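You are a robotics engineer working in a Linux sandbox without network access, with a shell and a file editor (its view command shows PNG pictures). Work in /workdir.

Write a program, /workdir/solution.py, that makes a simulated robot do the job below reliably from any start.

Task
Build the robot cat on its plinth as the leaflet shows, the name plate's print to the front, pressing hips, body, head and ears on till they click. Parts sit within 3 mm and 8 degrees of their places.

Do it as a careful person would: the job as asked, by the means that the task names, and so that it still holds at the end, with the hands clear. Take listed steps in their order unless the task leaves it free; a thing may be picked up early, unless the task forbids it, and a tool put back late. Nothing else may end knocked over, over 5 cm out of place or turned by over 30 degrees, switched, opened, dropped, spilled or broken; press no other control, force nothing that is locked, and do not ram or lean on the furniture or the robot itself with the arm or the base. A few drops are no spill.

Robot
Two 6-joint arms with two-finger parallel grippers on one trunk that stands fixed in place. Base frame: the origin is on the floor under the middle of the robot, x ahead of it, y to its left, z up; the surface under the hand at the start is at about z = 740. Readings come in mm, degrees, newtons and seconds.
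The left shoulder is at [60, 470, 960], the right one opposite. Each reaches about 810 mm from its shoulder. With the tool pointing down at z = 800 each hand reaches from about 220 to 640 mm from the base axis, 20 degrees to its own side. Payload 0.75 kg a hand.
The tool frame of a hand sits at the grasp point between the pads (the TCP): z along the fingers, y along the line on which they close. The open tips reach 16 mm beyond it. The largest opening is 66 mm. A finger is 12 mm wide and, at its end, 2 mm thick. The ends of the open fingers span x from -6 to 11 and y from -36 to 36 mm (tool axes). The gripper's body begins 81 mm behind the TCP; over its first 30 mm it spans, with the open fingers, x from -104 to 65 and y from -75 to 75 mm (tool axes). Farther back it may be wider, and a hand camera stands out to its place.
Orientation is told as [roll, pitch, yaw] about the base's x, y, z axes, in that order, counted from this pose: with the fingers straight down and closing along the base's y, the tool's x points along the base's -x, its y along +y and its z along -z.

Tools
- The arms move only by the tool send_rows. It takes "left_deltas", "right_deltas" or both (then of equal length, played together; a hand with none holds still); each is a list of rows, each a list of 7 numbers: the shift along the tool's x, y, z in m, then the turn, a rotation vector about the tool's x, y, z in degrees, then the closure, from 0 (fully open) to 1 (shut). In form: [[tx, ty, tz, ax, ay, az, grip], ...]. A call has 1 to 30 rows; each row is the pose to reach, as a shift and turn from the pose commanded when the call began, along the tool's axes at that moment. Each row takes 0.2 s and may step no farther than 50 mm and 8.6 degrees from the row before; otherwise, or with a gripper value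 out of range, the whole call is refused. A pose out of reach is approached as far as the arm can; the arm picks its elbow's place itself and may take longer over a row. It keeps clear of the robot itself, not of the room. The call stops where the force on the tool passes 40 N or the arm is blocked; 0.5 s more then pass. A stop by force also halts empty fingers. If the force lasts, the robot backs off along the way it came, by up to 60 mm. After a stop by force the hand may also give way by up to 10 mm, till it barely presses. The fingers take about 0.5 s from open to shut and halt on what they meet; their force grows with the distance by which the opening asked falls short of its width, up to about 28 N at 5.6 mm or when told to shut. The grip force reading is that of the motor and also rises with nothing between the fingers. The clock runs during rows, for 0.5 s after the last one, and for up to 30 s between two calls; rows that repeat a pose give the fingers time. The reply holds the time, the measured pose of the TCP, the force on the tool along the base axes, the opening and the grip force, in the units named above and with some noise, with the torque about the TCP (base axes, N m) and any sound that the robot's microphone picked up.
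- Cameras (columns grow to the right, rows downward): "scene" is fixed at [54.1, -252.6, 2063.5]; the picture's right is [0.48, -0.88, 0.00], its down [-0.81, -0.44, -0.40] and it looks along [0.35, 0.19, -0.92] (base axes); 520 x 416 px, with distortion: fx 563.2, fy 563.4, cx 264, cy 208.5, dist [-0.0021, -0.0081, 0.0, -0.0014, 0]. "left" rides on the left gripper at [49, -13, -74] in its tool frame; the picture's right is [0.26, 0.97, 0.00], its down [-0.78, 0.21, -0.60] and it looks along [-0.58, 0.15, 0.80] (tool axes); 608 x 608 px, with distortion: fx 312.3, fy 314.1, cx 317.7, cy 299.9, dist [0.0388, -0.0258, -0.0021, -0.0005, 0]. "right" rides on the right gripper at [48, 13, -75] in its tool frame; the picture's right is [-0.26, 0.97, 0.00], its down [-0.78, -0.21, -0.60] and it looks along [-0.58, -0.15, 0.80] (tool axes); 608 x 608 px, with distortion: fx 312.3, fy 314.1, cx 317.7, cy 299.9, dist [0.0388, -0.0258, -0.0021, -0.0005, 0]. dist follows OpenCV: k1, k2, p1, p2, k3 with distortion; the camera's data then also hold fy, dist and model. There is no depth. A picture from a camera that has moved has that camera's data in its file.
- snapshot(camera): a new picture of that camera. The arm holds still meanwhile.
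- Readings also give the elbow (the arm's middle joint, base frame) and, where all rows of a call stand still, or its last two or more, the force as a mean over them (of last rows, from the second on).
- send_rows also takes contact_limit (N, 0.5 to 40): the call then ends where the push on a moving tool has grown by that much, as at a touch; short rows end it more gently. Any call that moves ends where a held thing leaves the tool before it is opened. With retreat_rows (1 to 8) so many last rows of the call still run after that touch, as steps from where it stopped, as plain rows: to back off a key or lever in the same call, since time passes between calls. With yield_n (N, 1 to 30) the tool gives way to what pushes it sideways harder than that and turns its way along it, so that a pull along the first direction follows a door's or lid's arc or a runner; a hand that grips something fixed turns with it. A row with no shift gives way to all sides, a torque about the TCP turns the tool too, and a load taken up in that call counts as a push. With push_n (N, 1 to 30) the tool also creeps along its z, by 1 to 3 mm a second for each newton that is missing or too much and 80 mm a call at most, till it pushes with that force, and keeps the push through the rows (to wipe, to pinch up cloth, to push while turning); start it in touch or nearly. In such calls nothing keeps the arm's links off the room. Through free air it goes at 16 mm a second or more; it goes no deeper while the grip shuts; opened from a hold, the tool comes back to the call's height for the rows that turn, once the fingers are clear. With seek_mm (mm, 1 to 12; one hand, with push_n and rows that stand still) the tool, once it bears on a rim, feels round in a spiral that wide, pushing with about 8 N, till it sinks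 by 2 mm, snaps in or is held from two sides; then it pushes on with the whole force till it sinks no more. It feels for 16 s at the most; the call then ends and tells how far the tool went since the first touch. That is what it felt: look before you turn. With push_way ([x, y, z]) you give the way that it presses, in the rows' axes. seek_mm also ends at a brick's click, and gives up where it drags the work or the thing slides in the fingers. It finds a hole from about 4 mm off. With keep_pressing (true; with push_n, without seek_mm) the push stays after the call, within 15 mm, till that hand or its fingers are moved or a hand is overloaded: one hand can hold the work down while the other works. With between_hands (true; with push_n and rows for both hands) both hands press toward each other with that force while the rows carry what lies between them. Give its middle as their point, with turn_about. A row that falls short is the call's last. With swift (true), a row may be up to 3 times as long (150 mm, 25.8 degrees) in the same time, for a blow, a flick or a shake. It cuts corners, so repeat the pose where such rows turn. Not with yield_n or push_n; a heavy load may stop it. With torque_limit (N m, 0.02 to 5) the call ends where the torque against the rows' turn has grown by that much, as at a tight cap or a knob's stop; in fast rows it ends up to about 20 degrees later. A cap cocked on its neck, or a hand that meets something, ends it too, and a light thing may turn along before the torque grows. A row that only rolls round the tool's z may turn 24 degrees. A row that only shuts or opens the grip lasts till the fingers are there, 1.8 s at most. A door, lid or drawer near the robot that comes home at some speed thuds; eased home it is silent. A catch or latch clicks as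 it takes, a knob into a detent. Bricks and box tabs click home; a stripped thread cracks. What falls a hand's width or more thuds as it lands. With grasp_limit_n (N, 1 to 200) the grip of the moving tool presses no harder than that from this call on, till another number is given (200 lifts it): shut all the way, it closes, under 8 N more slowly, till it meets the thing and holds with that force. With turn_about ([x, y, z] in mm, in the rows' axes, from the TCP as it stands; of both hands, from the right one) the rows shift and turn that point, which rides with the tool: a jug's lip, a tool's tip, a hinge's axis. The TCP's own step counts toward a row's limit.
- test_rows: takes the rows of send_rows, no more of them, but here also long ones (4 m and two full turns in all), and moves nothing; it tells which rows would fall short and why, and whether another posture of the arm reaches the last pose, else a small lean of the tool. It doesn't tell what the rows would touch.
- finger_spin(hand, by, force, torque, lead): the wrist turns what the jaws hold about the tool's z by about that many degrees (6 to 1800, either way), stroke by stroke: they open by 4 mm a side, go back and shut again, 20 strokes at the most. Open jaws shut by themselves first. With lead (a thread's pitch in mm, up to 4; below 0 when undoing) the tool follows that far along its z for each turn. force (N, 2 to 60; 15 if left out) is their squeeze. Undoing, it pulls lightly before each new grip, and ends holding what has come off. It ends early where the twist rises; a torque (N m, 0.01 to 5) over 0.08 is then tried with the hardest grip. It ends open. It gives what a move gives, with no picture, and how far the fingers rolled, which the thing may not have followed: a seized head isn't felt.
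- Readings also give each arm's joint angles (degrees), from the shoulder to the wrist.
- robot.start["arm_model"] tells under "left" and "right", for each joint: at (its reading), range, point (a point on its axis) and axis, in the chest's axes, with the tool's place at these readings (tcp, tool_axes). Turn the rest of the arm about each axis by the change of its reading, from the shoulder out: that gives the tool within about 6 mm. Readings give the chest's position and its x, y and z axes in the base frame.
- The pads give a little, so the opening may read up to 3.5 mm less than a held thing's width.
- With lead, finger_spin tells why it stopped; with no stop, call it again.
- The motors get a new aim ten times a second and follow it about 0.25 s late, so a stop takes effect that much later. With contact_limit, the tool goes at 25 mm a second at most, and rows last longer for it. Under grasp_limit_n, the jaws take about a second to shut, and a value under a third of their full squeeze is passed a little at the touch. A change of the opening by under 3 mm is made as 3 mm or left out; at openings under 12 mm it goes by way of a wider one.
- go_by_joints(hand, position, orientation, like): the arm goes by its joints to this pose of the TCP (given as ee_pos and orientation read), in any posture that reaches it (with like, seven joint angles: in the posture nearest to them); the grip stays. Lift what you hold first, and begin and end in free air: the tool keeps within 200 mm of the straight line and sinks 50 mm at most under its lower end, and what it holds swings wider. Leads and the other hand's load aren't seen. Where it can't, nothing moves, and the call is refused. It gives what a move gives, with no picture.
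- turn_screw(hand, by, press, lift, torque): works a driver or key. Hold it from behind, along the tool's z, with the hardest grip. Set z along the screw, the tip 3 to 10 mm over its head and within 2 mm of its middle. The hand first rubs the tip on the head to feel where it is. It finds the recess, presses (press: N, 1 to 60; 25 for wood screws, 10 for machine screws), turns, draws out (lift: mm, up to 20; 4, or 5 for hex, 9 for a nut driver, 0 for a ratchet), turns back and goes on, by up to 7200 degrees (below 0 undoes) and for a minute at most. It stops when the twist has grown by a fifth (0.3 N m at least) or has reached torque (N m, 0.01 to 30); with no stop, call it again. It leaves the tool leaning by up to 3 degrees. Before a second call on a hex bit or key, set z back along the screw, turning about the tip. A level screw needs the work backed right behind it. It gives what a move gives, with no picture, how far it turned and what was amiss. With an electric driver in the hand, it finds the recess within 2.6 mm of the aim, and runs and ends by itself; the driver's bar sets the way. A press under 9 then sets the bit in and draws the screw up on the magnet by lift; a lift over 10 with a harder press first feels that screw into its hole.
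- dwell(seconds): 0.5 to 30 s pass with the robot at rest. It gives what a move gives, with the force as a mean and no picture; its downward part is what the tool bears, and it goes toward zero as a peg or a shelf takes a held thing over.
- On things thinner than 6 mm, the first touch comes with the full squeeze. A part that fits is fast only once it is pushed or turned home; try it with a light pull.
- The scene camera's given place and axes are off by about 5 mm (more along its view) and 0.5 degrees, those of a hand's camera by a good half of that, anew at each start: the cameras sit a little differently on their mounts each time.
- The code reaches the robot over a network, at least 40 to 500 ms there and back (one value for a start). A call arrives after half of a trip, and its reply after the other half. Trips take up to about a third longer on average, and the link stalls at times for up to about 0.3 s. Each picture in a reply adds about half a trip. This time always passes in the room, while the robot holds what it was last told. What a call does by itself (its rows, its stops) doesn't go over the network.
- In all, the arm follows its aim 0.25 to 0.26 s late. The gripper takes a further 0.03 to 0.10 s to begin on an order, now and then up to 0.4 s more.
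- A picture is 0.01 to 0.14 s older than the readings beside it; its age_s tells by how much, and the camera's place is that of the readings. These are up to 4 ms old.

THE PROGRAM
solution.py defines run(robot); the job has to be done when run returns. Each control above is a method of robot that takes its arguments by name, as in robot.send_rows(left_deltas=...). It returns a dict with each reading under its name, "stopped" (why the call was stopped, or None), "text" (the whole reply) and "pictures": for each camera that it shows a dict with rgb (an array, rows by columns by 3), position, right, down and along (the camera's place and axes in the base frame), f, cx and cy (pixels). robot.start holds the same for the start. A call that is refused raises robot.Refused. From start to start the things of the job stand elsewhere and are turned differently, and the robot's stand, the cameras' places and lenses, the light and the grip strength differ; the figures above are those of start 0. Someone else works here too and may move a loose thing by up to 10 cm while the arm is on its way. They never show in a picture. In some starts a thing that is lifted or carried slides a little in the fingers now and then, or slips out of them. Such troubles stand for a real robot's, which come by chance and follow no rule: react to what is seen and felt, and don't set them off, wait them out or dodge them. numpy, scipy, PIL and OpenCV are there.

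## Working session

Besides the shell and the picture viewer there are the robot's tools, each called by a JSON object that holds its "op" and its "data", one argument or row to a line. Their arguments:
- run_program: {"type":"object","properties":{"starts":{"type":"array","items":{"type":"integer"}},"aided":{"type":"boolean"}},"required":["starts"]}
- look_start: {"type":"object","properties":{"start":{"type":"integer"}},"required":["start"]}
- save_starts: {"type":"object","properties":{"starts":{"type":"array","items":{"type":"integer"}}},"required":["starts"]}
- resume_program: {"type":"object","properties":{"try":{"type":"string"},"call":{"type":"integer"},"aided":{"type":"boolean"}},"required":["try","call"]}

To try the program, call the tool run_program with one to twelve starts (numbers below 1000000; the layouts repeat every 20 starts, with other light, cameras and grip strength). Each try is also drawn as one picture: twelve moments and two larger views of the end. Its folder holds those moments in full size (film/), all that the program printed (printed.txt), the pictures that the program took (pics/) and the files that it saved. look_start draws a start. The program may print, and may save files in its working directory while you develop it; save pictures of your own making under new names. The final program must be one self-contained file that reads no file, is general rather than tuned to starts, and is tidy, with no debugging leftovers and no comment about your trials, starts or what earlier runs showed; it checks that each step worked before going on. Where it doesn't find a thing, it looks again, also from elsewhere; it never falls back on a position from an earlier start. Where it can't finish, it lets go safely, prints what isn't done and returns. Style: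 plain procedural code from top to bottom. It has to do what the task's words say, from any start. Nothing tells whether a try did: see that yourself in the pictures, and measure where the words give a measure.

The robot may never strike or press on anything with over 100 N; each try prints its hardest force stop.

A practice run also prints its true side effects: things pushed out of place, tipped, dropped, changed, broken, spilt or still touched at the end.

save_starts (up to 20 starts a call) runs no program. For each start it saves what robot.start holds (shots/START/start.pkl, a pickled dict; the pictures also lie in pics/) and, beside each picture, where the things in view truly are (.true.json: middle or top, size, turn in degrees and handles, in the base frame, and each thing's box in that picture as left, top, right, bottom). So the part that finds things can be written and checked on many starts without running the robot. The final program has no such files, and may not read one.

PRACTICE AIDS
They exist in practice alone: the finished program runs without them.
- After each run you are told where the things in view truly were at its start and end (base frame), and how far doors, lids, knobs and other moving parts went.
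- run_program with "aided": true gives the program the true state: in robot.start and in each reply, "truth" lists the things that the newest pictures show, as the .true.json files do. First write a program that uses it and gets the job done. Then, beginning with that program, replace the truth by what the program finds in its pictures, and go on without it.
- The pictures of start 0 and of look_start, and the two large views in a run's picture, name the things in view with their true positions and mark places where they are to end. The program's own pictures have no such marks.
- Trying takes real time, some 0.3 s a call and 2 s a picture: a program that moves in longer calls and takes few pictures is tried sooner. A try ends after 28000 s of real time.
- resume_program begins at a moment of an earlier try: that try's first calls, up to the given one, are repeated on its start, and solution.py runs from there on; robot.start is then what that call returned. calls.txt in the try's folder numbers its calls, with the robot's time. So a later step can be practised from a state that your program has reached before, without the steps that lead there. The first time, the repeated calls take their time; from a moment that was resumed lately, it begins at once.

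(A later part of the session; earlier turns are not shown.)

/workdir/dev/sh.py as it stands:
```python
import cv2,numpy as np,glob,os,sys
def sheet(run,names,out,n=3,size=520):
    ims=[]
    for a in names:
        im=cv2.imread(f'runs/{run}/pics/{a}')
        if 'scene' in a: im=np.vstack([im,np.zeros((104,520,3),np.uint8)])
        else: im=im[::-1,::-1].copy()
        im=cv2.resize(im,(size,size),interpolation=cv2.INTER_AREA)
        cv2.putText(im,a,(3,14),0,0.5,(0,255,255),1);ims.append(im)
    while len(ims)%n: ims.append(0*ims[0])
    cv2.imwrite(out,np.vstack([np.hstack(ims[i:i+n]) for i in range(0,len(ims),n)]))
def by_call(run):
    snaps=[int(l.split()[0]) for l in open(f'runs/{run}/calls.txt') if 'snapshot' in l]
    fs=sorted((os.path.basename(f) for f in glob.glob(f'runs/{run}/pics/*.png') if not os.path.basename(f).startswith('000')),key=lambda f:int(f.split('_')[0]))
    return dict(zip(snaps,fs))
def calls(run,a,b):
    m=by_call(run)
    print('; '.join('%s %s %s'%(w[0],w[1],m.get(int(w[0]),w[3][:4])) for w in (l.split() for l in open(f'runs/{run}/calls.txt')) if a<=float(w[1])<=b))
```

{"op": "run_program", "data": {
  "starts": [1020,1021,1022,1023,1024,1025,1026,1027,1028,1029]
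}}

```text
start 1020: the program ran to its end; ended at 712 s after 447 calls; force stops 0; side effects: none; picture: runs/020_start1020/film.png
truly, at the start (base frame, mm): weighted plinth middle [554.0, -67.0, 781.0], turned -77.0 degrees; robot boot middle [406.0, 36.0, 751.0], turned -63.0 degrees; ribbed leg middle [438.0, -41.0, 753.0], turned -96.0 degrees; robot arm middle [577.0, 193.0, 768.0], turned 76.0 degrees; robot boot middle [401.0, -186.0, 751.0], turned -61.0 degrees; ribbed leg middle [573.0, -239.0, 753.0], turned -86.0 degrees; robot arm middle [515.0, -211.0, 768.0], turned -110.0 degrees; cat tail middle [359.0, -304.0, 774.0], turned -50.0 degrees; bell collar middle [600.0, -382.0, 745.0], turned -109.0 degrees; name plate middle [419.0, 197.0, 749.0], turned -83.0 degrees; hip block middle [645.0, 86.0, 758.0], turned -96.0 degrees; robot body middle [652.0, 222.0, 783.0], turned -91.0 degrees; cat head middle [688.0, -319.0, 771.0], turned -125.0 degrees; cat ear middle [365.0, 99.0, 757.0], turned -69.0 degrees; cat ear middle [534.0, -298.0, 757.0], turned -67.0 degrees
truly, at the end (base frame, mm): weighted plinth middle [391.0, 3.0, 781.0], turned -91.0 degrees; robot boot middle [389.0, 25.0, 773.0], turned -91.0 degrees; ribbed leg middle [399.0, -20.0, 797.0], turned -88.0 degrees; robot arm middle [400.0, 47.0, 862.0], turned 89.0 degrees; robot boot middle [389.0, -19.0, 773.0], turned -91.0 degrees; ribbed leg middle [400.0, 25.0, 797.0], turned -39.0 degrees; robot arm middle [399.0, -41.0, 862.0], turned -91.0 degrees; cat tail middle [442.0, 2.0, 852.0], turned -91.0 degrees; bell collar middle [395.0, 3.0, 899.0], turned -91.0 degrees; name plate middle [343.0, 3.0, 771.0], turned -90.0 degrees; hip block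 middle [414.0, 3.0, 828.0], turned -91.0 degrees; robot body middle [399.0, 3.0, 875.0], turned -91.0 degrees; cat head middle [399.0, 3.0, 936.0], turned -91.0 degrees; cat ear middle [400.0, 22.0, 976.0], turned -91.0 degrees; cat ear middle [399.0, -18.0, 975.0], turned -91.0 degrees
The cat is built.

start 1021: the program ran to its end; ended at 791 s after 519 calls; force stops 0; side effects: none; picture: runs/020_start1021/film.png
truly, at the start (base frame, mm): weighted plinth middle [615.0, -105.0, 781.0], turned -63.0 degrees; robot boot middle [465.0, -51.0, 751.0], turned -90.0 degrees; ribbed leg middle [564.0, 46.0, 753.0], turned -105.0 degrees; robot arm middle [465.0, 43.0, 768.0], turned 61.0 degrees; robot boot middle [498.0, -251.0, 751.0], turned -53.0 degrees; ribbed leg middle [608.0, -236.0, 753.0], turned -88.0 degrees; robot arm middle [584.0, -312.0, 768.0], turned -88.0 degrees; cat tail middle [423.0, -353.0, 774.0], turned -90.0 degrees; bell collar middle [687.0, -396.0, 745.0], turned -76.0 degrees; name plate middle [418.0, 238.0, 749.0], turned -122.0 degrees; hip block middle [694.0, 89.0, 758.0], turned -86.0 degrees; robot body middle [565.0, 234.0, 783.0], turned -75.0 degrees; cat head middle [684.0, -285.0, 771.0], turned -110.0 degrees; cat ear middle [340.0, 50.0, 757.0], turned -122.0 degrees; cat ear middle [440.0, -218.0, 757.0], turned -79.0 degrees
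truly, at the end (base frame, mm): weighted plinth middle [381.0, -2.0, 781.0], turned -91.0 degrees; robot boot middle [379.0, 19.0, 773.0], turned -91.0 degrees; ribbed leg middle [389.0, 20.0, 797.0], turned 97.0 degrees; robot arm middle [390.0, 42.0, 862.0], turned 89.0 degrees; robot boot middle [378.0, -24.0, 773.0], turned -92.0 degrees; ribbed leg middle [389.0, -25.0, 797.0], turned -60.0 degrees; robot arm middle [388.0, -47.0, 862.0], turned -91.0 degrees; cat tail middle [432.0, -3.0, 852.0], turned -90.0 degrees; bell collar middle [385.0, -2.0, 899.0], turned -91.0 degrees; name plate middle [332.0, -1.0, 771.0], turned -92.0 degrees; hip block middle [404.0, -3.0, 828.0], turned -91.0 degrees; robot body middle [389.0, -2.0, 875.0], turned -91.0 degrees; cat head middle [389.0, -3.0, 936.0], turned -92.0 degrees; cat ear middle [390.0, 17.0, 976.0], turned -92.0 degrees; cat ear middle [388.0, -23.0, 975.0], turned -92.0 degrees
The cat is built.

start 1022: the program ran to its end; ended at 896 s after 471 calls; force stops 0; side effects: none; picture: runs/020_start1022/film.png
truly, at the start (base frame, mm): weighted plinth middle [574.0, -42.0, 781.0], turned -94.0 degrees; robot boot middle [396.0, 69.0, 751.0], turned -102.0 degrees; ribbed leg middle [651.0, 67.0, 753.0], turned -107.0 degrees; robot arm middle [564.0, 168.0, 768.0], turned 66.0 degrees; robot boot middle [438.0, -133.0, 751.0], turned -82.0 degrees; ribbed leg middle [568.0, -177.0, 753.0], turned -56.0 degrees; robot arm middle [512.0, -262.0, 768.0], turned -71.0 degrees; cat tail middle [564.0, -290.0, 774.0], turned -41.0 degrees; bell collar middle [569.0, -373.0, 745.0], turned -92.0 degrees; name plate middle [423.0, 156.0, 749.0], turned -86.0 degrees; hip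 block middle [642.0, 161.0, 758.0], turned -86.0 degrees; robot body middle [643.0, 276.0, 783.0], turned -76.0 degrees; cat head middle [673.0, -257.0, 771.0], turned -130.0 degrees; cat ear middle [495.0, 207.0, 757.0], turned -103.0 degrees; cat ear middle [417.0, -289.0, 757.0], turned -86.0 degrees; folded teal t-shirt middle [582.0, 1057.0, 771.0], turned -89.0 degrees
truly, at the end (base frame, mm): weighted plinth middle [387.0, 0.0, 781.0], turned -91.0 degrees; robot boot middle [385.0, 23.0, 773.0], turned -91.0 degrees; ribbed leg middle [395.0, 22.0, 797.0], turned -168.0 degrees; robot arm middle [396.0, 44.0, 862.0], turned 89.0 degrees; robot boot middle [384.0, -22.0, 773.0], turned -91.0 degrees; ribbed leg middle [395.0, -21.0, 797.0], turned -30.0 degrees; robot arm middle [394.0, -44.0, 862.0], turned -91.0 degrees; cat tail middle [438.0, -1.0, 852.0], turned -91.0 degrees; bell collar middle [391.0, 0.0, 899.0], turned -92.0 degrees; name plate middle [338.0, 1.0, 771.0], turned -91.0 degrees; hip block middle [410.0, 0.0, 828.0], turned -91.0 degrees; robot body middle [395.0, 0.0, 875.0], turned -91.0 degrees; cat head middle [395.0, 0.0, 936.0], turned -92.0 degrees; cat ear middle [395.0, 19.0, 976.0], turned -91.0 degrees; cat ear middle [394.0, -21.0, 975.0], turned -91.0 degrees
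The cat is built.

start 1023: the program ran to its end; ended at 794 s after 510 calls; force stops 0; side effects: none; picture: runs/020_start1023/film.png
truly, at the start (base frame, mm): weighted plinth middle [612.0, -62.0, 781.0], turned -56.0 degrees; robot boot middle [457.0, 49.0, 751.0], turned -68.0 degrees; ribbed leg middle [447.0, -28.0, 753.0], turned -92.0 degrees; robot arm middle [544.0, 142.0, 768.0], turned 93.0 degrees; robot boot middle [453.0, -119.0, 751.0], turned -94.0 degrees; ribbed leg middle [528.0, -231.0, 753.0], turned -114.0 degrees; robot arm middle [465.0, -229.0, 768.0], turned -86.0 degrees; cat tail middle [417.0, -328.0, 774.0], turned -73.0 degrees; bell collar middle [580.0, -380.0, 745.0], turned -106.0 degrees; name plate middle [482.0, 256.0, 749.0], turned -96.0 degrees; hip block middle [659.0, 97.0, 758.0], turned -80.0 degrees; robot body middle [544.0, 242.0, 783.0], turned -77.0 degrees; cat head middle [674.0, -337.0, 771.0], turned -71.0 degrees; cat ear middle [404.0, 112.0, 757.0], turned -114.0 degrees; cat ear middle [385.0, -225.0, 757.0], turned -106.0 degrees
truly, at the end (base frame, mm): weighted plinth middle [386.0, -9.0, 781.0], turned -93.0 degrees; robot boot middle [385.0, 13.0, 773.0], turned -94.0 degrees; ribbed leg middle [395.0, 13.0, 797.0], turned -75.0 degrees; robot arm middle [396.0, 35.0, 862.0], turned 87.0 degrees; robot boot middle [382.0, -31.0, 773.0], turned -93.0 degrees; ribbed leg middle [393.0, -32.0, 797.0], turned -80.0 degrees; robot arm middle [392.0, -54.0, 862.0], turned -93.0 degrees; cat tail middle [437.0, -12.0, 852.0], turned -93.0 degrees; bell collar middle [390.0, -10.0, 899.0], turned -93.0 degrees; name plate middle [337.0, -6.0, 771.0], turned -94.0 degrees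; hip block middle [409.0, -10.0, 828.0], turned -93.0 degrees; robot body middle [394.0, -10.0, 875.0], turned -93.0 degrees; cat head middle [394.0, -10.0, 936.0], turned -93.0 degrees; cat ear middle [395.0, 10.0, 976.0], turned -93.0 degrees; cat ear middle [393.0, -30.0, 975.0], turned -94.0 degrees
The cat is built.

start 1024: the program ran to its end; ended at 712 s after 470 calls; force stops 0; side effects: none; picture: runs/020_start1024/film.png
truly, at the start (base frame, mm): weighted plinth middle [583.0, -60.0, 781.0], turned -69.0 degrees; robot boot middle [416.0, 15.0, 751.0], turned -86.0 degrees; ribbed leg middle [511.0, 104.0, 753.0], turned -89.0 degrees; robot arm middle [525.0, 150.0, 768.0], turned 88.0 degrees; robot boot middle [377.0, -181.0, 751.0], turned -125.0 degrees; ribbed leg middle [533.0, -208.0, 753.0], turned -82.0 degrees; robot arm middle [473.0, -237.0, 768.0], turned -65.0 degrees; cat tail middle [367.0, -382.0, 774.0], turned -51.0 degrees; bell collar middle [631.0, -383.0, 745.0], turned -96.0 degrees; name plate middle [370.0, 227.0, 749.0], turned -62.0 degrees; hip block middle [671.0, 120.0, 758.0], turned -95.0 degrees; robot body middle [576.0, 260.0, 783.0], turned -60.0 degrees; cat head middle [672.0, -268.0, 771.0], turned -68.0 degrees; cat ear middle [395.0, 157.0, 757.0], turned -61.0 degrees; cat ear middle [510.0, -298.0, 757.0], turned -121.0 degrees
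truly, at the end (base frame, mm): weighted plinth middle [405.0, -9.0, 781.0], turned -90.0 degrees; robot boot middle [403.0, 13.0, 773.0], turned -91.0 degrees; ribbed leg middle [413.0, 14.0, 797.0], turned -43.0 degrees; robot arm middle [413.0, 35.0, 862.0], turned 90.0 degrees; robot boot middle [403.0, -31.0, 773.0], turned -91.0 degrees; ribbed leg middle [413.0, -31.0, 797.0], turned -59.0 degrees; robot arm middle [413.0, -54.0, 862.0], turned -90.0 degrees; cat tail middle [457.0, -10.0, 852.0], turned -89.0 degrees; bell collar middle [409.0, -9.0, 899.0], turned -90.0 degrees; name plate middle [357.0, -9.0, 771.0], turned -90.0 degrees; hip block middle [428.0, -9.0, 828.0], turned -90.0 degrees; robot body middle [413.0, -9.0, 875.0], turned -90.0 degrees; cat head middle [413.0, -9.0, 936.0], turned -91.0 degrees; cat ear middle [413.0, 11.0, 975.0], turned -90.0 degrees; cat ear middle [413.0, -29.0, 975.0], turned -90.0 degrees
The cat is built.

start 1025: the program ran to its end; ended at 948 s after 508 calls; force stops 0; side effects: none; picture: runs/020_start1025/film.png
truly, at the start (base frame, mm): weighted plinth middle [595.0, -58.0, 781.0], turned -112.0 degrees; robot boot middle [459.0, -19.0, 751.0], turned -89.0 degrees; ribbed leg middle [453.0, 62.0, 753.0], turned -81.0 degrees; robot arm middle [568.0, 172.0, 768.0], turned 118.0 degrees; robot boot middle [415.0, -212.0, 751.0], turned -117.0 degrees; ribbed leg middle [505.0, -235.0, 753.0], turned -54.0 degrees; robot arm middle [626.0, -316.0, 768.0], turned -87.0 degrees; cat tail middle [438.0, -326.0, 774.0], turned -96.0 degrees; bell collar middle [579.0, -409.0, 745.0], turned -70.0 degrees; name plate middle [538.0, 261.0, 749.0], turned -109.0 degrees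; hip block middle [678.0, 119.0, 758.0], turned -81.0 degrees; robot body middle [647.0, 229.0, 783.0], turned -74.0 degrees; cat head middle [696.0, -328.0, 771.0], turned -99.0 degrees; cat ear middle [436.0, 121.0, 757.0], turned -85.0 degrees; cat ear middle [553.0, -301.0, 757.0], turned -83.0 degrees
truly, at the end (base frame, mm): weighted plinth middle [401.0, -6.0, 781.0], turned -90.0 degrees; robot boot middle [399.0, 17.0, 773.0], turned -90.0 degrees; ribbed leg middle [409.0, 17.0, 797.0], turned -86.0 degrees; robot arm middle [410.0, 39.0, 862.0], turned 89.0 degrees; robot boot middle [399.0, -27.0, 773.0], turned -91.0 degrees; ribbed leg middle [410.0, -28.0, 797.0], turned -30.0 degrees; robot arm middle [408.0, -50.0, 862.0], turned -91.0 degrees; cat tail middle [452.0, -7.0, 852.0], turned -91.0 degrees; bell collar middle [405.0, -5.0, 899.0], turned -91.0 degrees; name plate middle [352.0, -6.0, 771.0], turned -91.0 degrees; hip block middle [424.0, -6.0, 828.0], turned -91.0 degrees; robot body middle [409.0, -6.0, 875.0], turned -91.0 degrees; cat head middle [409.0, -6.0, 936.0], turned -91.0 degrees; cat ear middle [409.0, 14.0, 976.0], turned -91.0 degrees; cat ear middle [409.0, -26.0, 975.0], turned -90.0 degrees
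Setback: the boot is not where it was
The cat is built.

start 1026: the program ran to its end; ended at 777 s after 513 calls; force stops 0; side effects: none; picture: runs/020_start1026/film.png
truly, at the start (base frame, mm): weighted plinth middle [575.0, -65.0, 781.0], turned -80.0 degrees; robot boot middle [472.0, 83.0, 751.0], turned -71.0 degrees; ribbed leg middle [561.0, 55.0, 753.0], turned -127.0 degrees; robot arm middle [564.0, 168.0, 768.0], turned 107.0 degrees; robot boot middle [475.0, -257.0, 751.0], turned -85.0 degrees; ribbed leg middle [558.0, -244.0, 753.0], turned -112.0 degrees; robot arm middle [546.0, -302.0, 768.0], turned -84.0 degrees; cat tail middle [402.0, -284.0, 774.0], turned -47.0 degrees; bell collar middle [548.0, -423.0, 745.0], turned -99.0 degrees; name plate middle [392.0, 135.0, 749.0], turned -83.0 degrees; hip block middle [646.0, 105.0, 758.0], turned -71.0 degrees; robot body middle [639.0, 255.0, 783.0], turned -89.0 degrees; cat head middle [693.0, -308.0, 771.0], turned -64.0 degrees; cat ear middle [357.0, 37.0, 757.0], turned -116.0 degrees; cat ear middle [344.0, -210.0, 757.0], turned -127.0 degrees
truly, at the end (base frame, mm): weighted plinth middle [390.0, -3.0, 781.0], turned -90.0 degrees; robot boot middle [388.0, 19.0, 773.0], turned -91.0 degrees; ribbed leg middle [398.0, 19.0, 797.0], turned -123.0 degrees; robot arm middle [398.0, 41.0, 862.0], turned 90.0 degrees; robot boot middle [388.0, -26.0, 773.0], turned -90.0 degrees; ribbed leg middle [398.0, -25.0, 797.0], turned -81.0 degrees; robot arm middle [398.0, -47.0, 862.0], turned -90.0 degrees; cat tail middle [441.0, -4.0, 852.0], turned -90.0 degrees; bell collar middle [394.0, -3.0, 899.0], turned -90.0 degrees; name plate middle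 [341.0, -3.0, 771.0], turned -90.0 degrees; hip block middle [413.0, -3.0, 828.0], turned -90.0 degrees; robot body middle [398.0, -3.0, 875.0], turned -90.0 degrees; cat head middle [398.0, -3.0, 936.0], turned -90.0 degrees; cat ear middle [398.0, 17.0, 975.0], turned -90.0 degrees; cat ear middle [398.0, -23.0, 975.0], turned -90.0 degrees
The cat is built.

start 1027: the program ran to its end; ended at 834 s after 520 calls; force stops 0; side effects: none; picture: runs/020_start1027/film.png
truly, at the start (base frame, mm): weighted plinth middle [581.0, -126.0, 781.0], turned -90.0 degrees; robot boot middle [384.0, -20.0, 751.0], turned -95.0 degrees; ribbed leg middle [473.0, 41.0, 753.0], turned -108.0 degrees; robot arm middle [518.0, 93.0, 768.0], turned 73.0 degrees; robot boot middle [429.0, -122.0, 751.0], turned -96.0 degrees; ribbed leg middle [483.0, -255.0, 753.0], turned -93.0 degrees; robot arm middle [519.0, -318.0, 768.0], turned -103.0 degrees; cat tail middle [442.0, -297.0, 774.0], turned -78.0 degrees; bell collar middle [606.0, -389.0, 745.0], turned -104.0 degrees; name plate middle [365.0, 158.0, 749.0], turned -88.0 degrees; hip block middle [637.0, 54.0, 758.0], turned -80.0 degrees; robot body middle [646.0, 280.0, 783.0], turned -99.0 degrees; cat head middle [640.0, -265.0, 771.0], turned -63.0 degrees; cat ear middle [563.0, 203.0, 757.0], turned -128.0 degrees; cat ear middle [356.0, -276.0, 757.0], turned -117.0 degrees
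truly, at the end (base frame, mm): weighted plinth middle [394.0, -2.0, 781.0], turned -90.0 degrees; robot boot middle [392.0, -25.0, 773.0], turned -90.0 degrees; ribbed leg middle [402.0, 20.0, 797.0], turned -122.0 degrees; robot arm middle [402.0, 42.0, 862.0], turned 90.0 degrees; robot boot middle [392.0, 19.0, 773.0], turned -89.0 degrees; ribbed leg middle [402.0, -24.0, 797.0], turned -62.0 degrees; robot arm middle [402.0, -46.0, 862.0], turned -90.0 degrees; cat tail middle [445.0, -2.0, 852.0], turned -89.0 degrees; bell collar middle [398.0, -3.0, 899.0], turned -90.0 degrees; name plate middle [345.0, -3.0, 771.0], turned -90.0 degrees; hip block middle [417.0, -2.0, 828.0], turned -90.0 degrees; robot body middle [402.0, -2.0, 875.0], turned -90.0 degrees; cat head middle [402.0, -3.0, 936.0], turned -90.0 degrees; cat ear middle [402.0, 17.0, 976.0], turned -90.0 degrees; cat ear middle [402.0, -23.0, 975.0], turned -89.0 degrees
The cat is built.

start 1028: the program ran to its end; ended at 823 s after 508 calls; force stops 1, the hardest at 40 N; side effects: none; picture: runs/020_start1028/film.png
truly, at the start (base frame, mm): weighted plinth middle [604.0, -71.0, 781.0], turned -73.0 degrees; robot boot middle [399.0, 65.0, 751.0], turned -133.0 degrees; ribbed leg middle [480.0, 5.0, 753.0], turned -109.0 degrees; robot arm middle [521.0, 153.0, 768.0], turned 91.0 degrees; robot boot middle [437.0, -233.0, 751.0], turned -120.0 degrees; ribbed leg middle [476.0, -111.0, 753.0], turned -108.0 degrees; robot arm middle [511.0, -264.0, 768.0], turned -123.0 degrees; cat tail middle [412.0, -335.0, 774.0], turned -46.0 degrees; bell collar middle [656.0, -394.0, 745.0], turned -44.0 degrees; name plate middle [512.0, 266.0, 749.0], turned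 -107.0 degrees; hip block middle [662.0, 91.0, 758.0], turned -91.0 degrees; robot body middle [584.0, 235.0, 783.0], turned -103.0 degrees; cat head middle [655.0, -237.0, 771.0], turned -80.0 degrees; cat ear middle [423.0, 176.0, 757.0], turned -85.0 degrees; cat ear middle [567.0, -341.0, 757.0], turned -94.0 degrees
truly, at the end (base frame, mm): weighted plinth middle [386.0, 0.0, 781.0], turned -90.0 degrees; robot boot middle [384.0, 22.0, 773.0], turned -90.0 degrees; ribbed leg middle [394.0, 22.0, 797.0], turned -69.0 degrees; robot arm middle [395.0, 44.0, 862.0], turned 89.0 degrees; robot boot middle [384.0, -23.0, 773.0], turned -90.0 degrees; ribbed leg middle [394.0, -23.0, 797.0], turned -81.0 degrees; robot arm middle [394.0, -45.0, 862.0], turned -90.0 degrees; cat tail middle [437.0, -1.0, 852.0], turned -91.0 degrees; bell collar middle [390.0, -1.0, 899.0], turned -90.0 degrees; name plate middle [337.0, 0.0, 771.0], turned -90.0 degrees; hip block middle [409.0, -1.0, 828.0], turned -91.0 degrees; robot body middle [394.0, 0.0, 875.0], turned -90.0 degrees; cat head middle [394.0, 0.0, 936.0], turned -91.0 degrees; cat ear middle [395.0, 19.0, 976.0], turned -91.0 degrees; cat ear middle [394.0, -21.0, 975.0], turned -90.0 degrees
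While pressing, the right arm was stopped short
The cat is built.

start 1029: the program ran to its end; ended at 821 s after 498 calls; force stops 0; side effects: none; picture: runs/020_start1029/film.png
truly, at the start (base frame, mm): weighted plinth middle [579.0, -79.0, 781.0], turned -123.0 degrees; robot boot middle [504.0, 81.0, 751.0], turned -94.0 degrees; ribbed leg middle [428.0, -34.0, 753.0], turned -112.0 degrees; robot arm middle [589.0, 121.0, 768.0], turned 103.0 degrees; robot boot middle [369.0, -148.0, 751.0], turned -89.0 degrees; ribbed leg middle [601.0, -222.0, 753.0], turned -102.0 degrees; robot arm middle [470.0, -229.0, 768.0], turned -121.0 degrees; cat tail middle [567.0, -358.0, 774.0], turned -52.0 degrees; bell collar middle [580.0, -289.0, 745.0], turned -80.0 degrees; name plate middle [361.0, 123.0, 749.0], turned -126.0 degrees; hip block middle [675.0, 140.0, 758.0], turned -105.0 degrees; robot body middle [572.0, 250.0, 783.0], turned -115.0 degrees; cat head middle [685.0, -241.0, 771.0], turned -78.0 degrees; cat ear middle [434.0, 175.0, 757.0], turned -96.0 degrees; cat ear middle [462.0, -277.0, 757.0], turned -75.0 degrees
truly, at the end (base frame, mm): weighted plinth middle [398.0, -6.0, 781.0], turned -91.0 degrees; robot boot middle [397.0, 16.0, 773.0], turned -91.0 degrees; ribbed leg middle [406.0, -29.0, 797.0], turned -123.0 degrees; robot arm middle [407.0, 38.0, 862.0], turned 89.0 degrees; robot boot middle [396.0, -28.0, 773.0], turned -91.0 degrees; ribbed leg middle [407.0, 16.0, 797.0], turned -64.0 degrees; robot arm middle [405.0, -51.0, 862.0], turned -91.0 degrees; cat tail middle [449.0, -7.0, 852.0], turned -91.0 degrees; bell collar middle [402.0, -6.0, 899.0], turned -91.0 degrees; name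 plate middle [349.0, -5.0, 771.0], turned -92.0 degrees; hip block middle [421.0, -6.0, 828.0], turned -91.0 degrees; robot body middle [406.0, -6.0, 875.0], turned -91.0 degrees; cat head middle [406.0, -6.0, 936.0], turned -92.0 degrees; cat ear middle [407.0, 13.0, 976.0], turned -92.0 degrees; cat ear middle [406.0, -27.0, 975.0], turned -91.0 degrees
The cat is built.
```

{"op": "run_program", "data": {
  "starts": [1030,1031,1032,1033,1034,1035,1036,1037,1038,1039]
}}

```text
start 1030: the program ran to its end; ended at 778 s after 517 calls; force stops 1, the hardest at 40 N; side effects: none; picture: runs/021_start1030/film.png
truly, at the start (base frame, mm): weighted plinth middle [583.0, -81.0, 781.0], turned -101.0 degrees; robot boot middle [434.0, 77.0, 751.0], turned -104.0 degrees; ribbed leg middle [573.0, 114.0, 753.0], turned -65.0 degrees; robot arm middle [511.0, 78.0, 768.0], turned 79.0 degrees; robot boot middle [416.0, -107.0, 751.0], turned -128.0 degrees; ribbed leg middle [470.0, -196.0, 753.0], turned -119.0 degrees; robot arm middle [573.0, -281.0, 768.0], turned -123.0 degrees; cat tail middle [397.0, -344.0, 774.0], turned -75.0 degrees; bell collar middle [636.0, -416.0, 745.0], turned -44.0 degrees; name plate middle [381.0, 238.0, 749.0], turned -74.0 degrees; hip block middle [661.0, 78.0, 758.0], turned -79.0 degrees; robot body middle [548.0, 232.0, 783.0], turned -81.0 degrees; cat head middle [683.0, -309.0, 771.0], turned -118.0 degrees; cat ear middle [438.0, 169.0, 757.0], turned -110.0 degrees; cat ear middle [408.0, -281.0, 757.0], turned -110.0 degrees
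truly, at the end (base frame, mm): weighted plinth middle [405.0, -7.0, 781.0], turned -91.0 degrees; robot boot middle [404.0, 15.0, 773.0], turned -91.0 degrees; ribbed leg middle [414.0, 16.0, 797.0], turned -99.0 degrees; robot arm middle [414.0, 37.0, 862.0], turned 89.0 degrees; robot boot middle [402.0, -28.0, 773.0], turned -91.0 degrees; ribbed leg middle [413.0, -28.0, 797.0], turned -88.0 degrees; robot arm middle [412.0, -51.0, 862.0], turned -91.0 degrees; cat tail middle [456.0, -8.0, 852.0], turned -92.0 degrees; bell collar middle [409.0, -7.0, 899.0], turned -91.0 degrees; name plate middle [356.0, -6.0, 771.0], turned -91.0 degrees; hip block middle [428.0, -7.0, 828.0], turned -91.0 degrees; robot body middle [413.0, -7.0, 875.0], turned -91.0 degrees; cat head middle [413.0, -7.0, 936.0], turned -92.0 degrees; cat ear middle [414.0, 13.0, 976.0], turned -92.0 degrees; cat ear middle [413.0, -27.0, 975.0], turned -91.0 degrees
While pressing, the left arm was stopped short
The cat is built.

start 1031: the program ran to its end; ended at 733 s after 470 calls; force stops 0; side effects: none; picture: runs/021_start1031/film.png
truly, at the start (base frame, mm): weighted plinth middle [570.0, -75.0, 781.0], turned -77.0 degrees; robot boot middle [505.0, 77.0, 751.0], turned -65.0 degrees; ribbed leg middle [572.0, 94.0, 753.0], turned -77.0 degrees; robot arm middle [544.0, 144.0, 768.0], turned 73.0 degrees; robot boot middle [441.0, -239.0, 751.0], turned -74.0 degrees; ribbed leg middle [502.0, -195.0, 753.0], turned -88.0 degrees; robot arm middle [584.0, -301.0, 768.0], turned -111.0 degrees; cat tail middle [533.0, -359.0, 774.0], turned -72.0 degrees; bell collar middle [559.0, -415.0, 745.0], turned -100.0 degrees; name plate middle [430.0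, 134.0, 749.0], turned -69.0 degrees; hip block middle [656.0, 89.0, 758.0], turned -83.0 degrees; robot body middle [608.0, 237.0, 783.0], turned -111.0 degrees; cat head middle [717.0, -304.0, 771.0], turned -60.0 degrees; cat ear middle [370.0, 65.0, 757.0], turned -112.0 degrees; cat ear middle [374.0, -236.0, 757.0], turned -58.0 degrees
truly, at the end (base frame, mm): weighted plinth middle [393.0, -4.0, 781.0], turned -90.0 degrees; robot boot middle [391.0, 18.0, 773.0], turned -90.0 degrees; ribbed leg middle [401.0, 19.0, 797.0], turned -69.0 degrees; robot arm middle [402.0, 41.0, 862.0], turned 89.0 degrees; robot boot middle [390.0, -26.0, 773.0], turned -90.0 degrees; ribbed leg middle [400.0, -26.0, 797.0], turned -67.0 degrees; robot arm middle [400.0, -48.0, 862.0], turned -91.0 degrees; cat tail middle [445.0, -4.0, 852.0], turned -91.0 degrees; bell collar middle [397.0, -4.0, 899.0], turned -91.0 degrees; name plate middle [344.0, -3.0, 771.0], turned -91.0 degrees; hip block middle [416.0, -4.0, 828.0], turned -91.0 degrees; robot body middle [401.0, -4.0, 875.0], turned -91.0 degrees; cat head middle [401.0, -4.0, 936.0], turned -91.0 degrees; cat ear middle [401.0, 16.0, 976.0], turned -91.0 degrees; cat ear middle [400.0, -24.0, 975.0], turned -90.0 degrees
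The cat is built.

start 1032: the program ran to its end; ended at 861 s after 533 calls; force stops 0; side effects: none; picture: runs/021_start1032/film.png
truly, at the start (base frame, mm): weighted plinth middle [620.0, -99.0, 781.0], turned -113.0 degrees; robot boot middle [413.0, 22.0, 751.0], turned -61.0 degrees; ribbed leg middle [530.0, 31.0, 753.0], turned -65.0 degrees; robot arm middle [440.0, 86.0, 768.0], turned 62.0 degrees; robot boot middle [455.0, -237.0, 751.0], turned -61.0 degrees; ribbed leg middle [456.0, -105.0, 753.0], turned -53.0 degrees; robot arm middle [520.0, -305.0, 768.0], turned -96.0 degrees; cat tail middle [438.0, -388.0, 774.0], turned -34.0 degrees; bell collar middle [657.0, -427.0, 745.0], turned -62.0 degrees; name plate middle [478.0, 211.0, 749.0], turned -112.0 degrees; hip block middle [663.0, 140.0, 758.0], turned -86.0 degrees; robot body middle [596.0, 260.0, 783.0], turned -96.0 degrees; cat head middle [663.0, -304.0, 771.0], turned -68.0 degrees; cat ear middle [427.0, 175.0, 757.0], turned -89.0 degrees; cat ear middle [389.0, -291.0, 757.0], turned -102.0 degrees
truly, at the end (base frame, mm): weighted plinth middle [387.0, -4.0, 781.0], turned -90.0 degrees; robot boot middle [385.0, 18.0, 773.0], turned -90.0 degrees; ribbed leg middle [396.0, 17.0, 797.0], turned -76.0 degrees; robot arm middle [395.0, 40.0, 862.0], turned 90.0 degrees; robot boot middle [385.0, -26.0, 773.0], turned -90.0 degrees; ribbed leg middle [395.0, -27.0, 797.0], turned -47.0 degrees; robot arm middle [395.0, -49.0, 862.0], turned -90.0 degrees; cat tail middle [439.0, -5.0, 852.0], turned -90.0 degrees; bell collar middle [391.0, -4.0, 899.0], turned -90.0 degrees; name plate middle [338.0, -4.0, 771.0], turned -89.0 degrees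; hip block middle [410.0, -4.0, 828.0], turned -91.0 degrees; robot body middle [395.0, -4.0, 875.0], turned -90.0 degrees; cat head middle [395.0, -4.0, 936.0], turned -90.0 degrees; cat ear middle [396.0, 15.0, 976.0], turned -90.0 degrees; cat ear middle [395.0, -25.0, 975.0], turned -90.0 degrees
Setback: the body has slipped out of the fingers
The cat is built.

start 1033: the program ran to its end; ended at 796 s after 464 calls; force stops 0; side effects: none; picture: runs/021_start1033/film.png
truly, at the start (base frame, mm): weighted plinth middle [536.0, -87.0, 781.0], turned -86.0 degrees; robot boot middle [370.0, -64.0, 751.0], turned -88.0 degrees; ribbed leg middle [444.0, 24.0, 753.0], turned -83.0 degrees; robot arm middle [513.0, 94.0, 768.0], turned 74.0 degrees; robot boot middle [494.0, -227.0, 751.0], turned -116.0 degrees; ribbed leg middle [575.0, -221.0, 753.0], turned -66.0 degrees; robot arm middle [565.0, -271.0, 768.0], turned -83.0 degrees; cat tail middle [404.0, -333.0, 774.0], turned -57.0 degrees; bell collar middle [573.0, -403.0, 745.0], turned -49.0 degrees; name plate middle [391.0, 166.0, 749.0], turned -87.0 degrees; hip block middle [636.0, 160.0, 758.0], turned -86.0 degrees; robot body middle [557.0, 214.0, 783.0], turned -90.0 degrees; cat head middle [678.0, -276.0, 771.0], turned -118.0 degrees; cat ear middle [488.0, 30.0, 757.0], turned -93.0 degrees; cat ear middle [426.0, -225.0, 757.0], turned -114.0 degrees
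truly, at the end (base frame, mm): weighted plinth middle [387.0, -3.0, 781.0], turned -91.0 degrees; robot boot middle [384.0, -25.0, 773.0], turned -91.0 degrees; ribbed leg middle [395.0, 20.0, 797.0], turned -98.0 degrees; robot arm middle [395.0, 41.0, 862.0], turned 89.0 degrees; robot boot middle [385.0, 19.0, 773.0], turned -91.0 degrees; ribbed leg middle [395.0, -25.0, 797.0], turned -46.0 degrees; robot arm middle [394.0, -48.0, 862.0], turned -91.0 degrees; cat tail middle [438.0, -4.0, 852.0], turned -90.0 degrees; bell collar middle [391.0, -3.0, 899.0], turned -91.0 degrees; name plate middle [338.0, -3.0, 771.0], turned -91.0 degrees; hip block middle [410.0, -3.0, 828.0], turned -91.0 degrees; robot body middle [395.0, -3.0, 875.0], turned -91.0 degrees; cat head middle [395.0, -3.0, 936.0], turned -92.0 degrees; cat ear middle [395.0, 17.0, 976.0], turned -92.0 degrees; cat ear middle [394.0, -23.0, 975.0], turned -91.0 degrees
The cat is built.

start 1034: the program ran to its end; ended at 879 s after 494 calls; force stops 0; side effects: none; picture: runs/021_start1034/film.png
truly, at the start (base frame, mm): weighted plinth middle [617.0, -91.0, 781.0], turned -72.0 degrees; robot boot middle [448.0, 57.0, 751.0], turned -125.0 degrees; ribbed leg middle [569.0, 89.0, 753.0], turned -90.0 degrees; robot arm middle [552.0, 181.0, 768.0], turned 94.0 degrees; robot boot middle [348.0, -127.0, 751.0], turned -92.0 degrees; ribbed leg middle [467.0, -159.0, 753.0], turned -108.0 degrees; robot arm middle [488.0, -201.0, 768.0], turned -86.0 degrees; cat tail middle [459.0, -387.0, 774.0], turned -86.0 degrees; bell collar middle [564.0, -334.0, 745.0], turned -106.0 degrees; name plate middle [554.0, 274.0, 749.0], turned -77.0 degrees; hip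 block middle [654.0, 73.0, 758.0], turned -68.0 degrees; robot body middle [647.0, 281.0, 783.0], turned -96.0 degrees; cat head middle [665.0, -293.0, 771.0], turned -102.0 degrees; cat ear middle [509.0, 102.0, 757.0], turned -87.0 degrees; cat ear middle [410.0, -327.0, 757.0], turned -98.0 degrees
truly, at the end (base frame, mm): weighted plinth middle [389.0, 0.0, 781.0], turned -91.0 degrees; robot boot middle [387.0, 22.0, 773.0], turned -91.0 degrees; ribbed leg middle [397.0, 22.0, 797.0], turned -107.0 degrees; robot arm middle [397.0, 44.0, 862.0], turned 89.0 degrees; robot boot middle [386.0, -22.0, 773.0], turned -91.0 degrees; ribbed leg middle [396.0, -22.0, 797.0], turned -135.0 degrees; robot arm middle [396.0, -45.0, 862.0], turned -91.0 degrees; cat tail middle [440.0, -1.0, 852.0], turned -91.0 degrees; bell collar middle [392.0, 0.0, 899.0], turned -91.0 degrees; name plate middle [339.0, 1.0, 771.0], turned -91.0 degrees; hip block middle [412.0, 0.0, 828.0], turned -91.0 degrees; robot body middle [397.0, 0.0, 875.0], turned -91.0 degrees; cat head middle [397.0, 0.0, 936.0], turned -91.0 degrees; cat ear middle [397.0, 19.0, 976.0], turned -91.0 degrees; cat ear middle [396.0, -21.0, 975.0], turned -91.0 degrees
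The cat is built.

start 1035: the program ran to its end; ended at 889 s after 465 calls; force stops 0; side effects: none; picture: runs/021_start1035/film.png
truly, at the start (base frame, mm): weighted plinth middle [564.0, -72.0, 781.0], turned -75.0 degrees; robot boot middle [407.0, -21.0, 751.0], turned -133.0 degrees; ribbed leg middle [525.0, 81.0, 753.0], turned -66.0 degrees; robot arm middle [518.0, 146.0, 768.0], turned 60.0 degrees; robot boot middle [442.0, -212.0, 751.0], turned -117.0 degrees; ribbed leg middle [523.0, -267.0, 753.0], turned -96.0 degrees; robot arm middle [571.0, -311.0, 768.0], turned -68.0 degrees; cat tail middle [403.0, -398.0, 774.0], turned -93.0 degrees; bell collar middle [633.0, -427.0, 745.0], turned -96.0 degrees; name plate middle [396.0, 217.0, 749.0], turned -96.0 degrees; hip block middle [642.0, 74.0, 758.0], turned -85.0 degrees; robot body middle [580.0, 262.0, 783.0], turned -121.0 degrees; cat head middle [650.0, -238.0, 771.0], turned -63.0 degrees; cat ear middle [512.0, 200.0, 757.0], turned -98.0 degrees; cat ear middle [446.0, -332.0, 757.0], turned -116.0 degrees
truly, at the end (base frame, mm): weighted plinth middle [389.0, -3.0, 781.0], turned -91.0 degrees; robot boot middle [387.0, 19.0, 773.0], turned -91.0 degrees; ribbed leg middle [397.0, 19.0, 797.0], turned -61.0 degrees; robot arm middle [398.0, 41.0, 862.0], turned 89.0 degrees; robot boot middle [386.0, -25.0, 773.0], turned -91.0 degrees; ribbed leg middle [397.0, -25.0, 797.0], turned -55.0 degrees; robot arm middle [396.0, -47.0, 862.0], turned -91.0 degrees; cat tail middle [440.0, -4.0, 852.0], turned -92.0 degrees; bell collar middle [393.0, -3.0, 899.0], turned -91.0 degrees; name plate middle [340.0, -2.0, 771.0], turned -90.0 degrees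; hip block middle [412.0, -4.0, 828.0], turned -91.0 degrees; robot body middle [397.0, -3.0, 875.0], turned -91.0 degrees; cat head middle [397.0, -3.0, 936.0], turned -91.0 degrees; cat ear middle [397.0, 16.0, 976.0], turned -91.0 degrees; cat ear middle [396.0, -24.0, 975.0], turned -92.0 degrees
The cat is built.

start 1036: the program ran to its end; ended at 889 s after 487 calls; force stops 0; side effects: none; picture: runs/021_start1036/film.png
truly, at the start (base frame, mm): weighted plinth middle [538.0, -104.0, 781.0], turned -69.0 degrees; robot boot middle [482.0, 68.0, 751.0], turned -102.0 degrees; ribbed leg middle [567.0, 81.0, 753.0], turned -105.0 degrees; robot arm middle [582.0, 188.0, 768.0], turned 82.0 degrees; robot boot middle [362.0, -170.0, 751.0], turned -78.0 degrees; ribbed leg middle [660.0, -262.0, 753.0], turned -116.0 degrees; robot arm middle [636.0, -310.0, 768.0], turned -90.0 degrees; cat tail middle [423.0, -340.0, 774.0], turned -66.0 degrees; bell collar middle [566.0, -352.0, 745.0], turned -44.0 degrees; name plate middle [363.0, 187.0, 749.0], turned -100.0 degrees; hip block middle [661.0, 62.0, 758.0], turned -94.0 degrees; robot body middle [573.0, 283.0, 783.0], turned -72.0 degrees; cat head middle [739.0, -269.0, 771.0], turned -92.0 degrees; cat ear middle [500.0, 153.0, 757.0], turned -89.0 degrees; cat ear middle [613.0, -259.0, 757.0], turned -89.0 degrees
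truly, at the end (base frame, mm): weighted plinth middle [385.0, 2.0, 781.0], turned -90.0 degrees; robot boot middle [383.0, 23.0, 773.0], turned -90.0 degrees; ribbed leg middle [393.0, 25.0, 797.0], turned -121.0 degrees; robot arm middle [393.0, 46.0, 862.0], turned 89.0 degrees; robot boot middle [382.0, -20.0, 773.0], turned -90.0 degrees; ribbed leg middle [393.0, -20.0, 797.0], turned 63.0 degrees; robot arm middle [392.0, -42.0, 862.0], turned -91.0 degrees; cat tail middle [436.0, 1.0, 852.0], turned -90.0 degrees; bell collar middle [389.0, 2.0, 899.0], turned -91.0 degrees; name plate middle [336.0, 2.0, 771.0], turned -90.0 degrees; hip block middle [408.0, 2.0, 828.0], turned -91.0 degrees; robot body middle [393.0, 2.0, 875.0], turned -91.0 degrees; cat head middle [393.0, 2.0, 936.0], turned -91.0 degrees; cat ear middle [393.0, 21.0, 976.0], turned -91.0 degrees; cat ear middle [392.0, -19.0, 975.0], turned -91.0 degrees
Setback: the fingers do not get round the plinth
The cat is built.

start 1037: the program ran to its end; ended at 804 s after 477 calls; force stops 0; side effects: none; picture: runs/021_start1037/film.png
truly, at the start (base frame, mm): weighted plinth middle [553.0, -66.0, 781.0], turned -112.0 degrees; robot boot middle [381.0, -58.0, 751.0], turned -121.0 degrees; ribbed leg middle [566.0, 89.0, 753.0], turned -127.0 degrees; robot arm middle [479.0, 93.0, 768.0], turned 118.0 degrees; robot boot middle [469.0, -241.0, 751.0], turned -110.0 degrees; ribbed leg middle [530.0, -248.0, 753.0], turned -93.0 degrees; robot arm middle [578.0, -283.0, 768.0], turned -92.0 degrees; cat tail middle [483.0, -324.0, 774.0], turned -79.0 degrees; bell collar middle [647.0, -398.0, 745.0], turned -99.0 degrees; name plate middle [533.0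, 171.0, 749.0], turned -63.0 degrees; hip block middle [667.0, 126.0, 758.0], turned -88.0 degrees; robot body middle [620.0, 227.0, 783.0], turned -98.0 degrees; cat head middle [649.0, -269.0, 771.0], turned -121.0 degrees; cat ear middle [371.0, 121.0, 757.0], turned -95.0 degrees; cat ear middle [555.0, -360.0, 757.0], turned -123.0 degrees
truly, at the end (base frame, mm): weighted plinth middle [385.0, -2.0, 781.0], turned -90.0 degrees; robot boot middle [383.0, -25.0, 773.0], turned -90.0 degrees; ribbed leg middle [393.0, 20.0, 797.0], turned -144.0 degrees; robot arm middle [393.0, 42.0, 862.0], turned 90.0 degrees; robot boot middle [383.0, 19.0, 773.0], turned -90.0 degrees; ribbed leg middle [393.0, -25.0, 797.0], turned -52.0 degrees; robot arm middle [394.0, -46.0, 862.0], turned -90.0 degrees; cat tail middle [436.0, -3.0, 852.0], turned -92.0 degrees; bell collar middle [389.0, -3.0, 899.0], turned -90.0 degrees; name plate middle [336.0, -3.0, 771.0], turned -90.0 degrees; hip block middle [408.0, -2.0, 828.0], turned -90.0 degrees; robot body middle [393.0, -2.0, 875.0], turned -90.0 degrees; cat head middle [393.0, -2.0, 936.0], turned -90.0 degrees; cat ear middle [393.0, 17.0, 976.0], turned -90.0 degrees; cat ear middle [393.0, -23.0, 975.0], turned -90.0 degrees
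The cat is built.

start 1038: the program ran to its end; ended at 1023 s after 499 calls; force stops 0; side effects: none; picture: runs/021_start1038/film.png
truly, at the start (base frame, mm): weighted plinth middle [617.0, -66.0, 781.0], turned -82.0 degrees; robot boot middle [494.0, -41.0, 751.0], turned -67.0 degrees; ribbed leg middle [547.0, 89.0, 753.0], turned -86.0 degrees; robot arm middle [496.0, 86.0, 768.0], turned 57.0 degrees; robot boot middle [431.0, -240.0, 751.0], turned -53.0 degrees; ribbed leg middle [576.0, -251.0, 753.0], turned -77.0 degrees; robot arm middle [429.0, -174.0, 768.0], turned -115.0 degrees; cat tail middle [488.0, -372.0, 774.0], turned -83.0 degrees; bell collar middle [588.0, -360.0, 745.0], turned -104.0 degrees; name plate middle [367.0, 147.0, 749.0], turned -122.0 degrees; hip block middle [656.0, 100.0, 758.0], turned -89.0 degrees; robot body middle [598.0, 238.0, 783.0], turned -102.0 degrees; cat head middle [659.0, -258.0, 771.0], turned -101.0 degrees; cat ear middle [460.0, 143.0, 757.0], turned -81.0 degrees; cat ear middle [518.0, -230.0, 757.0], turned -74.0 degrees
truly, at the end (base frame, mm): weighted plinth middle [393.0, -5.0, 781.0], turned -92.0 degrees; robot boot middle [390.0, -27.0, 773.0], turned -92.0 degrees; ribbed leg middle [402.0, 17.0, 797.0], turned -51.0 degrees; robot arm middle [403.0, 39.0, 862.0], turned 88.0 degrees; robot boot middle [392.0, 17.0, 773.0], turned -92.0 degrees; ribbed leg middle [400.0, -27.0, 797.0], turned -46.0 degrees; robot arm middle [399.0, -50.0, 862.0], turned -92.0 degrees; cat tail middle [444.0, -8.0, 852.0], turned -92.0 degrees; bell collar middle [397.0, -5.0, 899.0], turned -92.0 degrees; name plate middle [344.0, -3.0, 771.0], turned -92.0 degrees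; hip block middle [416.0, -6.0, 828.0], turned -93.0 degrees; robot body middle [401.0, -5.0, 875.0], turned -92.0 degrees; cat head middle [401.0, -5.0, 936.0], turned -92.0 degrees; cat ear middle [402.0, 14.0, 976.0], turned -93.0 degrees; cat ear middle [400.0, -26.0, 975.0], turned -92.0 degrees
Setback: the leg is not where it was
The cat is built.

start 1039: the program ran to its end; ended at 896 s after 546 calls; force stops 0; side effects: none; picture: runs/021_start1039/film.png
truly, at the start (base frame, mm): weighted plinth middle [577.0, -92.0, 781.0], turned -117.0 degrees; robot boot middle [453.0, 51.0, 751.0], turned -94.0 degrees; ribbed leg middle [545.0, 67.0, 753.0], turned -106.0 degrees; robot arm middle [483.0, 105.0, 768.0], turned 92.0 degrees; robot boot middle [426.0, -119.0, 751.0], turned -62.0 degrees; ribbed leg middle [541.0, -240.0, 753.0], turned -83.0 degrees; robot arm middle [596.0, -313.0, 768.0], turned -76.0 degrees; cat tail middle [496.0, -354.0, 774.0], turned -45.0 degrees; bell collar middle [612.0, -383.0, 745.0], turned -99.0 degrees; name plate middle [590.0, 221.0, 749.0], turned -66.0 degrees; hip block middle [645.0, 93.0, 758.0], turned -100.0 degrees; robot body middle [687.0, 234.0, 783.0], turned -89.0 degrees; cat head middle [723.0, -243.0, 771.0], turned -71.0 degrees; cat ear middle [415.0, 165.0, 757.0], turned -83.0 degrees; cat ear middle [401.0, -202.0, 757.0], turned -84.0 degrees
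truly, at the end (base frame, mm): weighted plinth middle [399.0, -5.0, 781.0], turned -91.0 degrees; robot boot middle [397.0, 17.0, 773.0], turned -91.0 degrees; ribbed leg middle [407.0, 17.0, 797.0], turned -113.0 degrees; robot arm middle [408.0, 39.0, 862.0], turned 89.0 degrees; robot boot middle [396.0, -28.0, 773.0], turned -91.0 degrees; ribbed leg middle [406.0, -28.0, 797.0], turned -60.0 degrees; robot arm middle [406.0, -50.0, 862.0], turned -91.0 degrees; cat tail middle [450.0, -7.0, 852.0], turned -91.0 degrees; bell collar middle [403.0, -6.0, 899.0], turned -91.0 degrees; name plate middle [349.0, -5.0, 771.0], turned -91.0 degrees; hip block middle [422.0, -6.0, 828.0], turned -91.0 degrees; robot body middle [407.0, -6.0, 875.0], turned -91.0 degrees; cat head middle [407.0, -6.0, 936.0], turned -91.0 degrees; cat ear middle [407.0, 14.0, 976.0], turned -91.0 degrees; cat ear middle [406.0, -26.0, 975.0], turned -91.0 degrees
Setback: the leg is not where it was
Setback: the head has slipped out of the fingers
The cat is built.
```

```bash
cd /workdir && python - <<'EOF'
exec(open('dev/sh.py').read())
for run in ('021_start1032','021_start1036','021_start1039','021_start1038','020_start1025'):
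    ts=[float(l.split()[1]) for l in open(f'runs/{run}/calls.txt') if 'go_by' in l][2:]
    print(run,ts)
    last=-99
    for t in ts:
        if t-last>30: calls(run,t-28,t+20)
        last=t
EOF
```

```text
021_start1032 [507.1, 512.4, 517.7]
294 479.3 send; 295 480.9 send; 296 482.7 send; 297 484.1 send; 298 485.4 send; 299 487.9 send; 300 488.1 334_right.png; 301 492.1 send; 302 494.3 send; 303 498.9 send; 304 499.2 339_scene.png; 305 499.5 340_left.png; 306 500.9 send; 307 502.8 send; 308 504.2 send; 309 506.3 send; 310 507.1 go_b; 311 508.5 send; 312 510.3 send; 313 511.6 send; 314 512.4 go_b; 315 516.9 send; 316 517.7 go_b; 317 518.0 352_scene.png; 318 520.2 send; 319 522.2 send; 320 522.6 355_left.png; 321 525.5 send; 322 525.7 357_left.png
021_start1036 [173.2, 174.3]
63 145.3 send; 64 146.9 send; 65 149.5 send; 66 151.1 send; 67 152.5 send; 68 154.7 send; 69 155.2 088_right.png; 70 157.2 send; 71 161.5 send; 72 162.0 092_scene.png; 73 162.6 093_right.png; 74 164.1 send; 75 166.1 send; 76 167.2 send; 77 168.4 send; 78 169.4 send; 79 170.4 send; 80 172.2 send; 81 173.2 go_b; 82 174.3 go_b; 83 178.3 send; 84 178.8 105_scene.png; 85 181.4 send; 86 183.7 send; 87 184.2 108_left.png; 88 188.6 send; 89 189.1 111_left.png; 90 192.3 send; 91 192.8 113_left.png
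021_start1039 [306.8, 311.7, 685.9, 691.2, 692.0]
163 279.1 send; 164 280.1 send; 165 280.9 send; 166 281.9 send; 167 282.7 send; 168 284.5 send; 169 287.5 send; 170 288.9 send; 171 290.3 send; 172 292.3 send; 173 292.6 201_right.png; 174 298.1 send; 175 299.6 send; 176 303.8 send; 177 304.1 206_scene.png; 178 304.5 207_left.png; 179 306.0 send; 180 306.8 go_b; 181 310.9 send; 182 311.7 go_b; 183 312.0 212_scene.png; 184 313.5 send; 185 315.5 send; 186 315.8 215_left.png; 187 318.8 send; 188 319.1 217_left.png; 189 322.0 send; 190 322.3 219_left.png; 191 325.1 send; 192 325.4 221_left.png
404 659.1 send; 405 661.0 send; 406 661.2 444_right.png; 407 665.4 send; 408 665.7 446_right.png; 409 667.0 send; 410 668.2 send; 411 669.6 send; 412 671.0 send; 413 672.5 send; 414 672.8 452_right.png; 415 674.1 send; 416 679.0 send; 417 679.3 455_scene.png; 418 679.7 456_right.png; 419 681.4 send; 420 682.8 send; 421 685.1 send; 422 685.9 go_b; 423 687.3 send; 424 688.9 send; 425 690.4 send; 426 691.2 go_b; 427 692.0 go_b; 428 696.1 send; 429 696.4 467_scene.png; 430 697.9 send; 431 699.9 send; 432 700.2 470_left.png; 433 703.2 send; 434 703.5 472_left.png
021_start1038 [411.3, 417.2]
181 383.5 send; 182 385.6 send; 183 389.0 send; 184 390.8 send; 185 392.6 send; 186 395.1 send; 187 395.8 216_right.png; 188 401.9 send; 189 403.6 send; 190 408.3 send; 191 408.9 221_scene.png; 192 409.9 222_left.png; 193 411.3 go_b; 194 416.0 send; 195 417.2 go_b; 196 417.9 226_scene.png; 197 419.9 send; 198 422.3 send; 199 423.0 229_left.png; 200 426.6 send; 201 427.3 231_left.png
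020_start1025 [136.1, 137.1]
43 108.8 send; 44 110.8 send; 45 111.3 059_left.png; 46 114.3 send; 47 114.8 061_left.png; 48 116.5 send; 49 117.9 send; 50 119.5 send; 51 121.1 send; 52 122.7 send; 53 123.2 068_left.png; 54 128.1 send; 55 129.6 send; 56 133.9 send; 57 134.4 073_scene.png; 58 135.0 074_right.png; 59 136.1 go_b; 60 137.1 go_b; 61 141.3 send; 62 141.8 078_scene.png; 63 143.6 send; 64 145.8 send; 65 146.3 081_left.png; 66 149.4 send; 67 149.9 084_left.png; 68 153.1 send; 69 153.7 086_left.png
```

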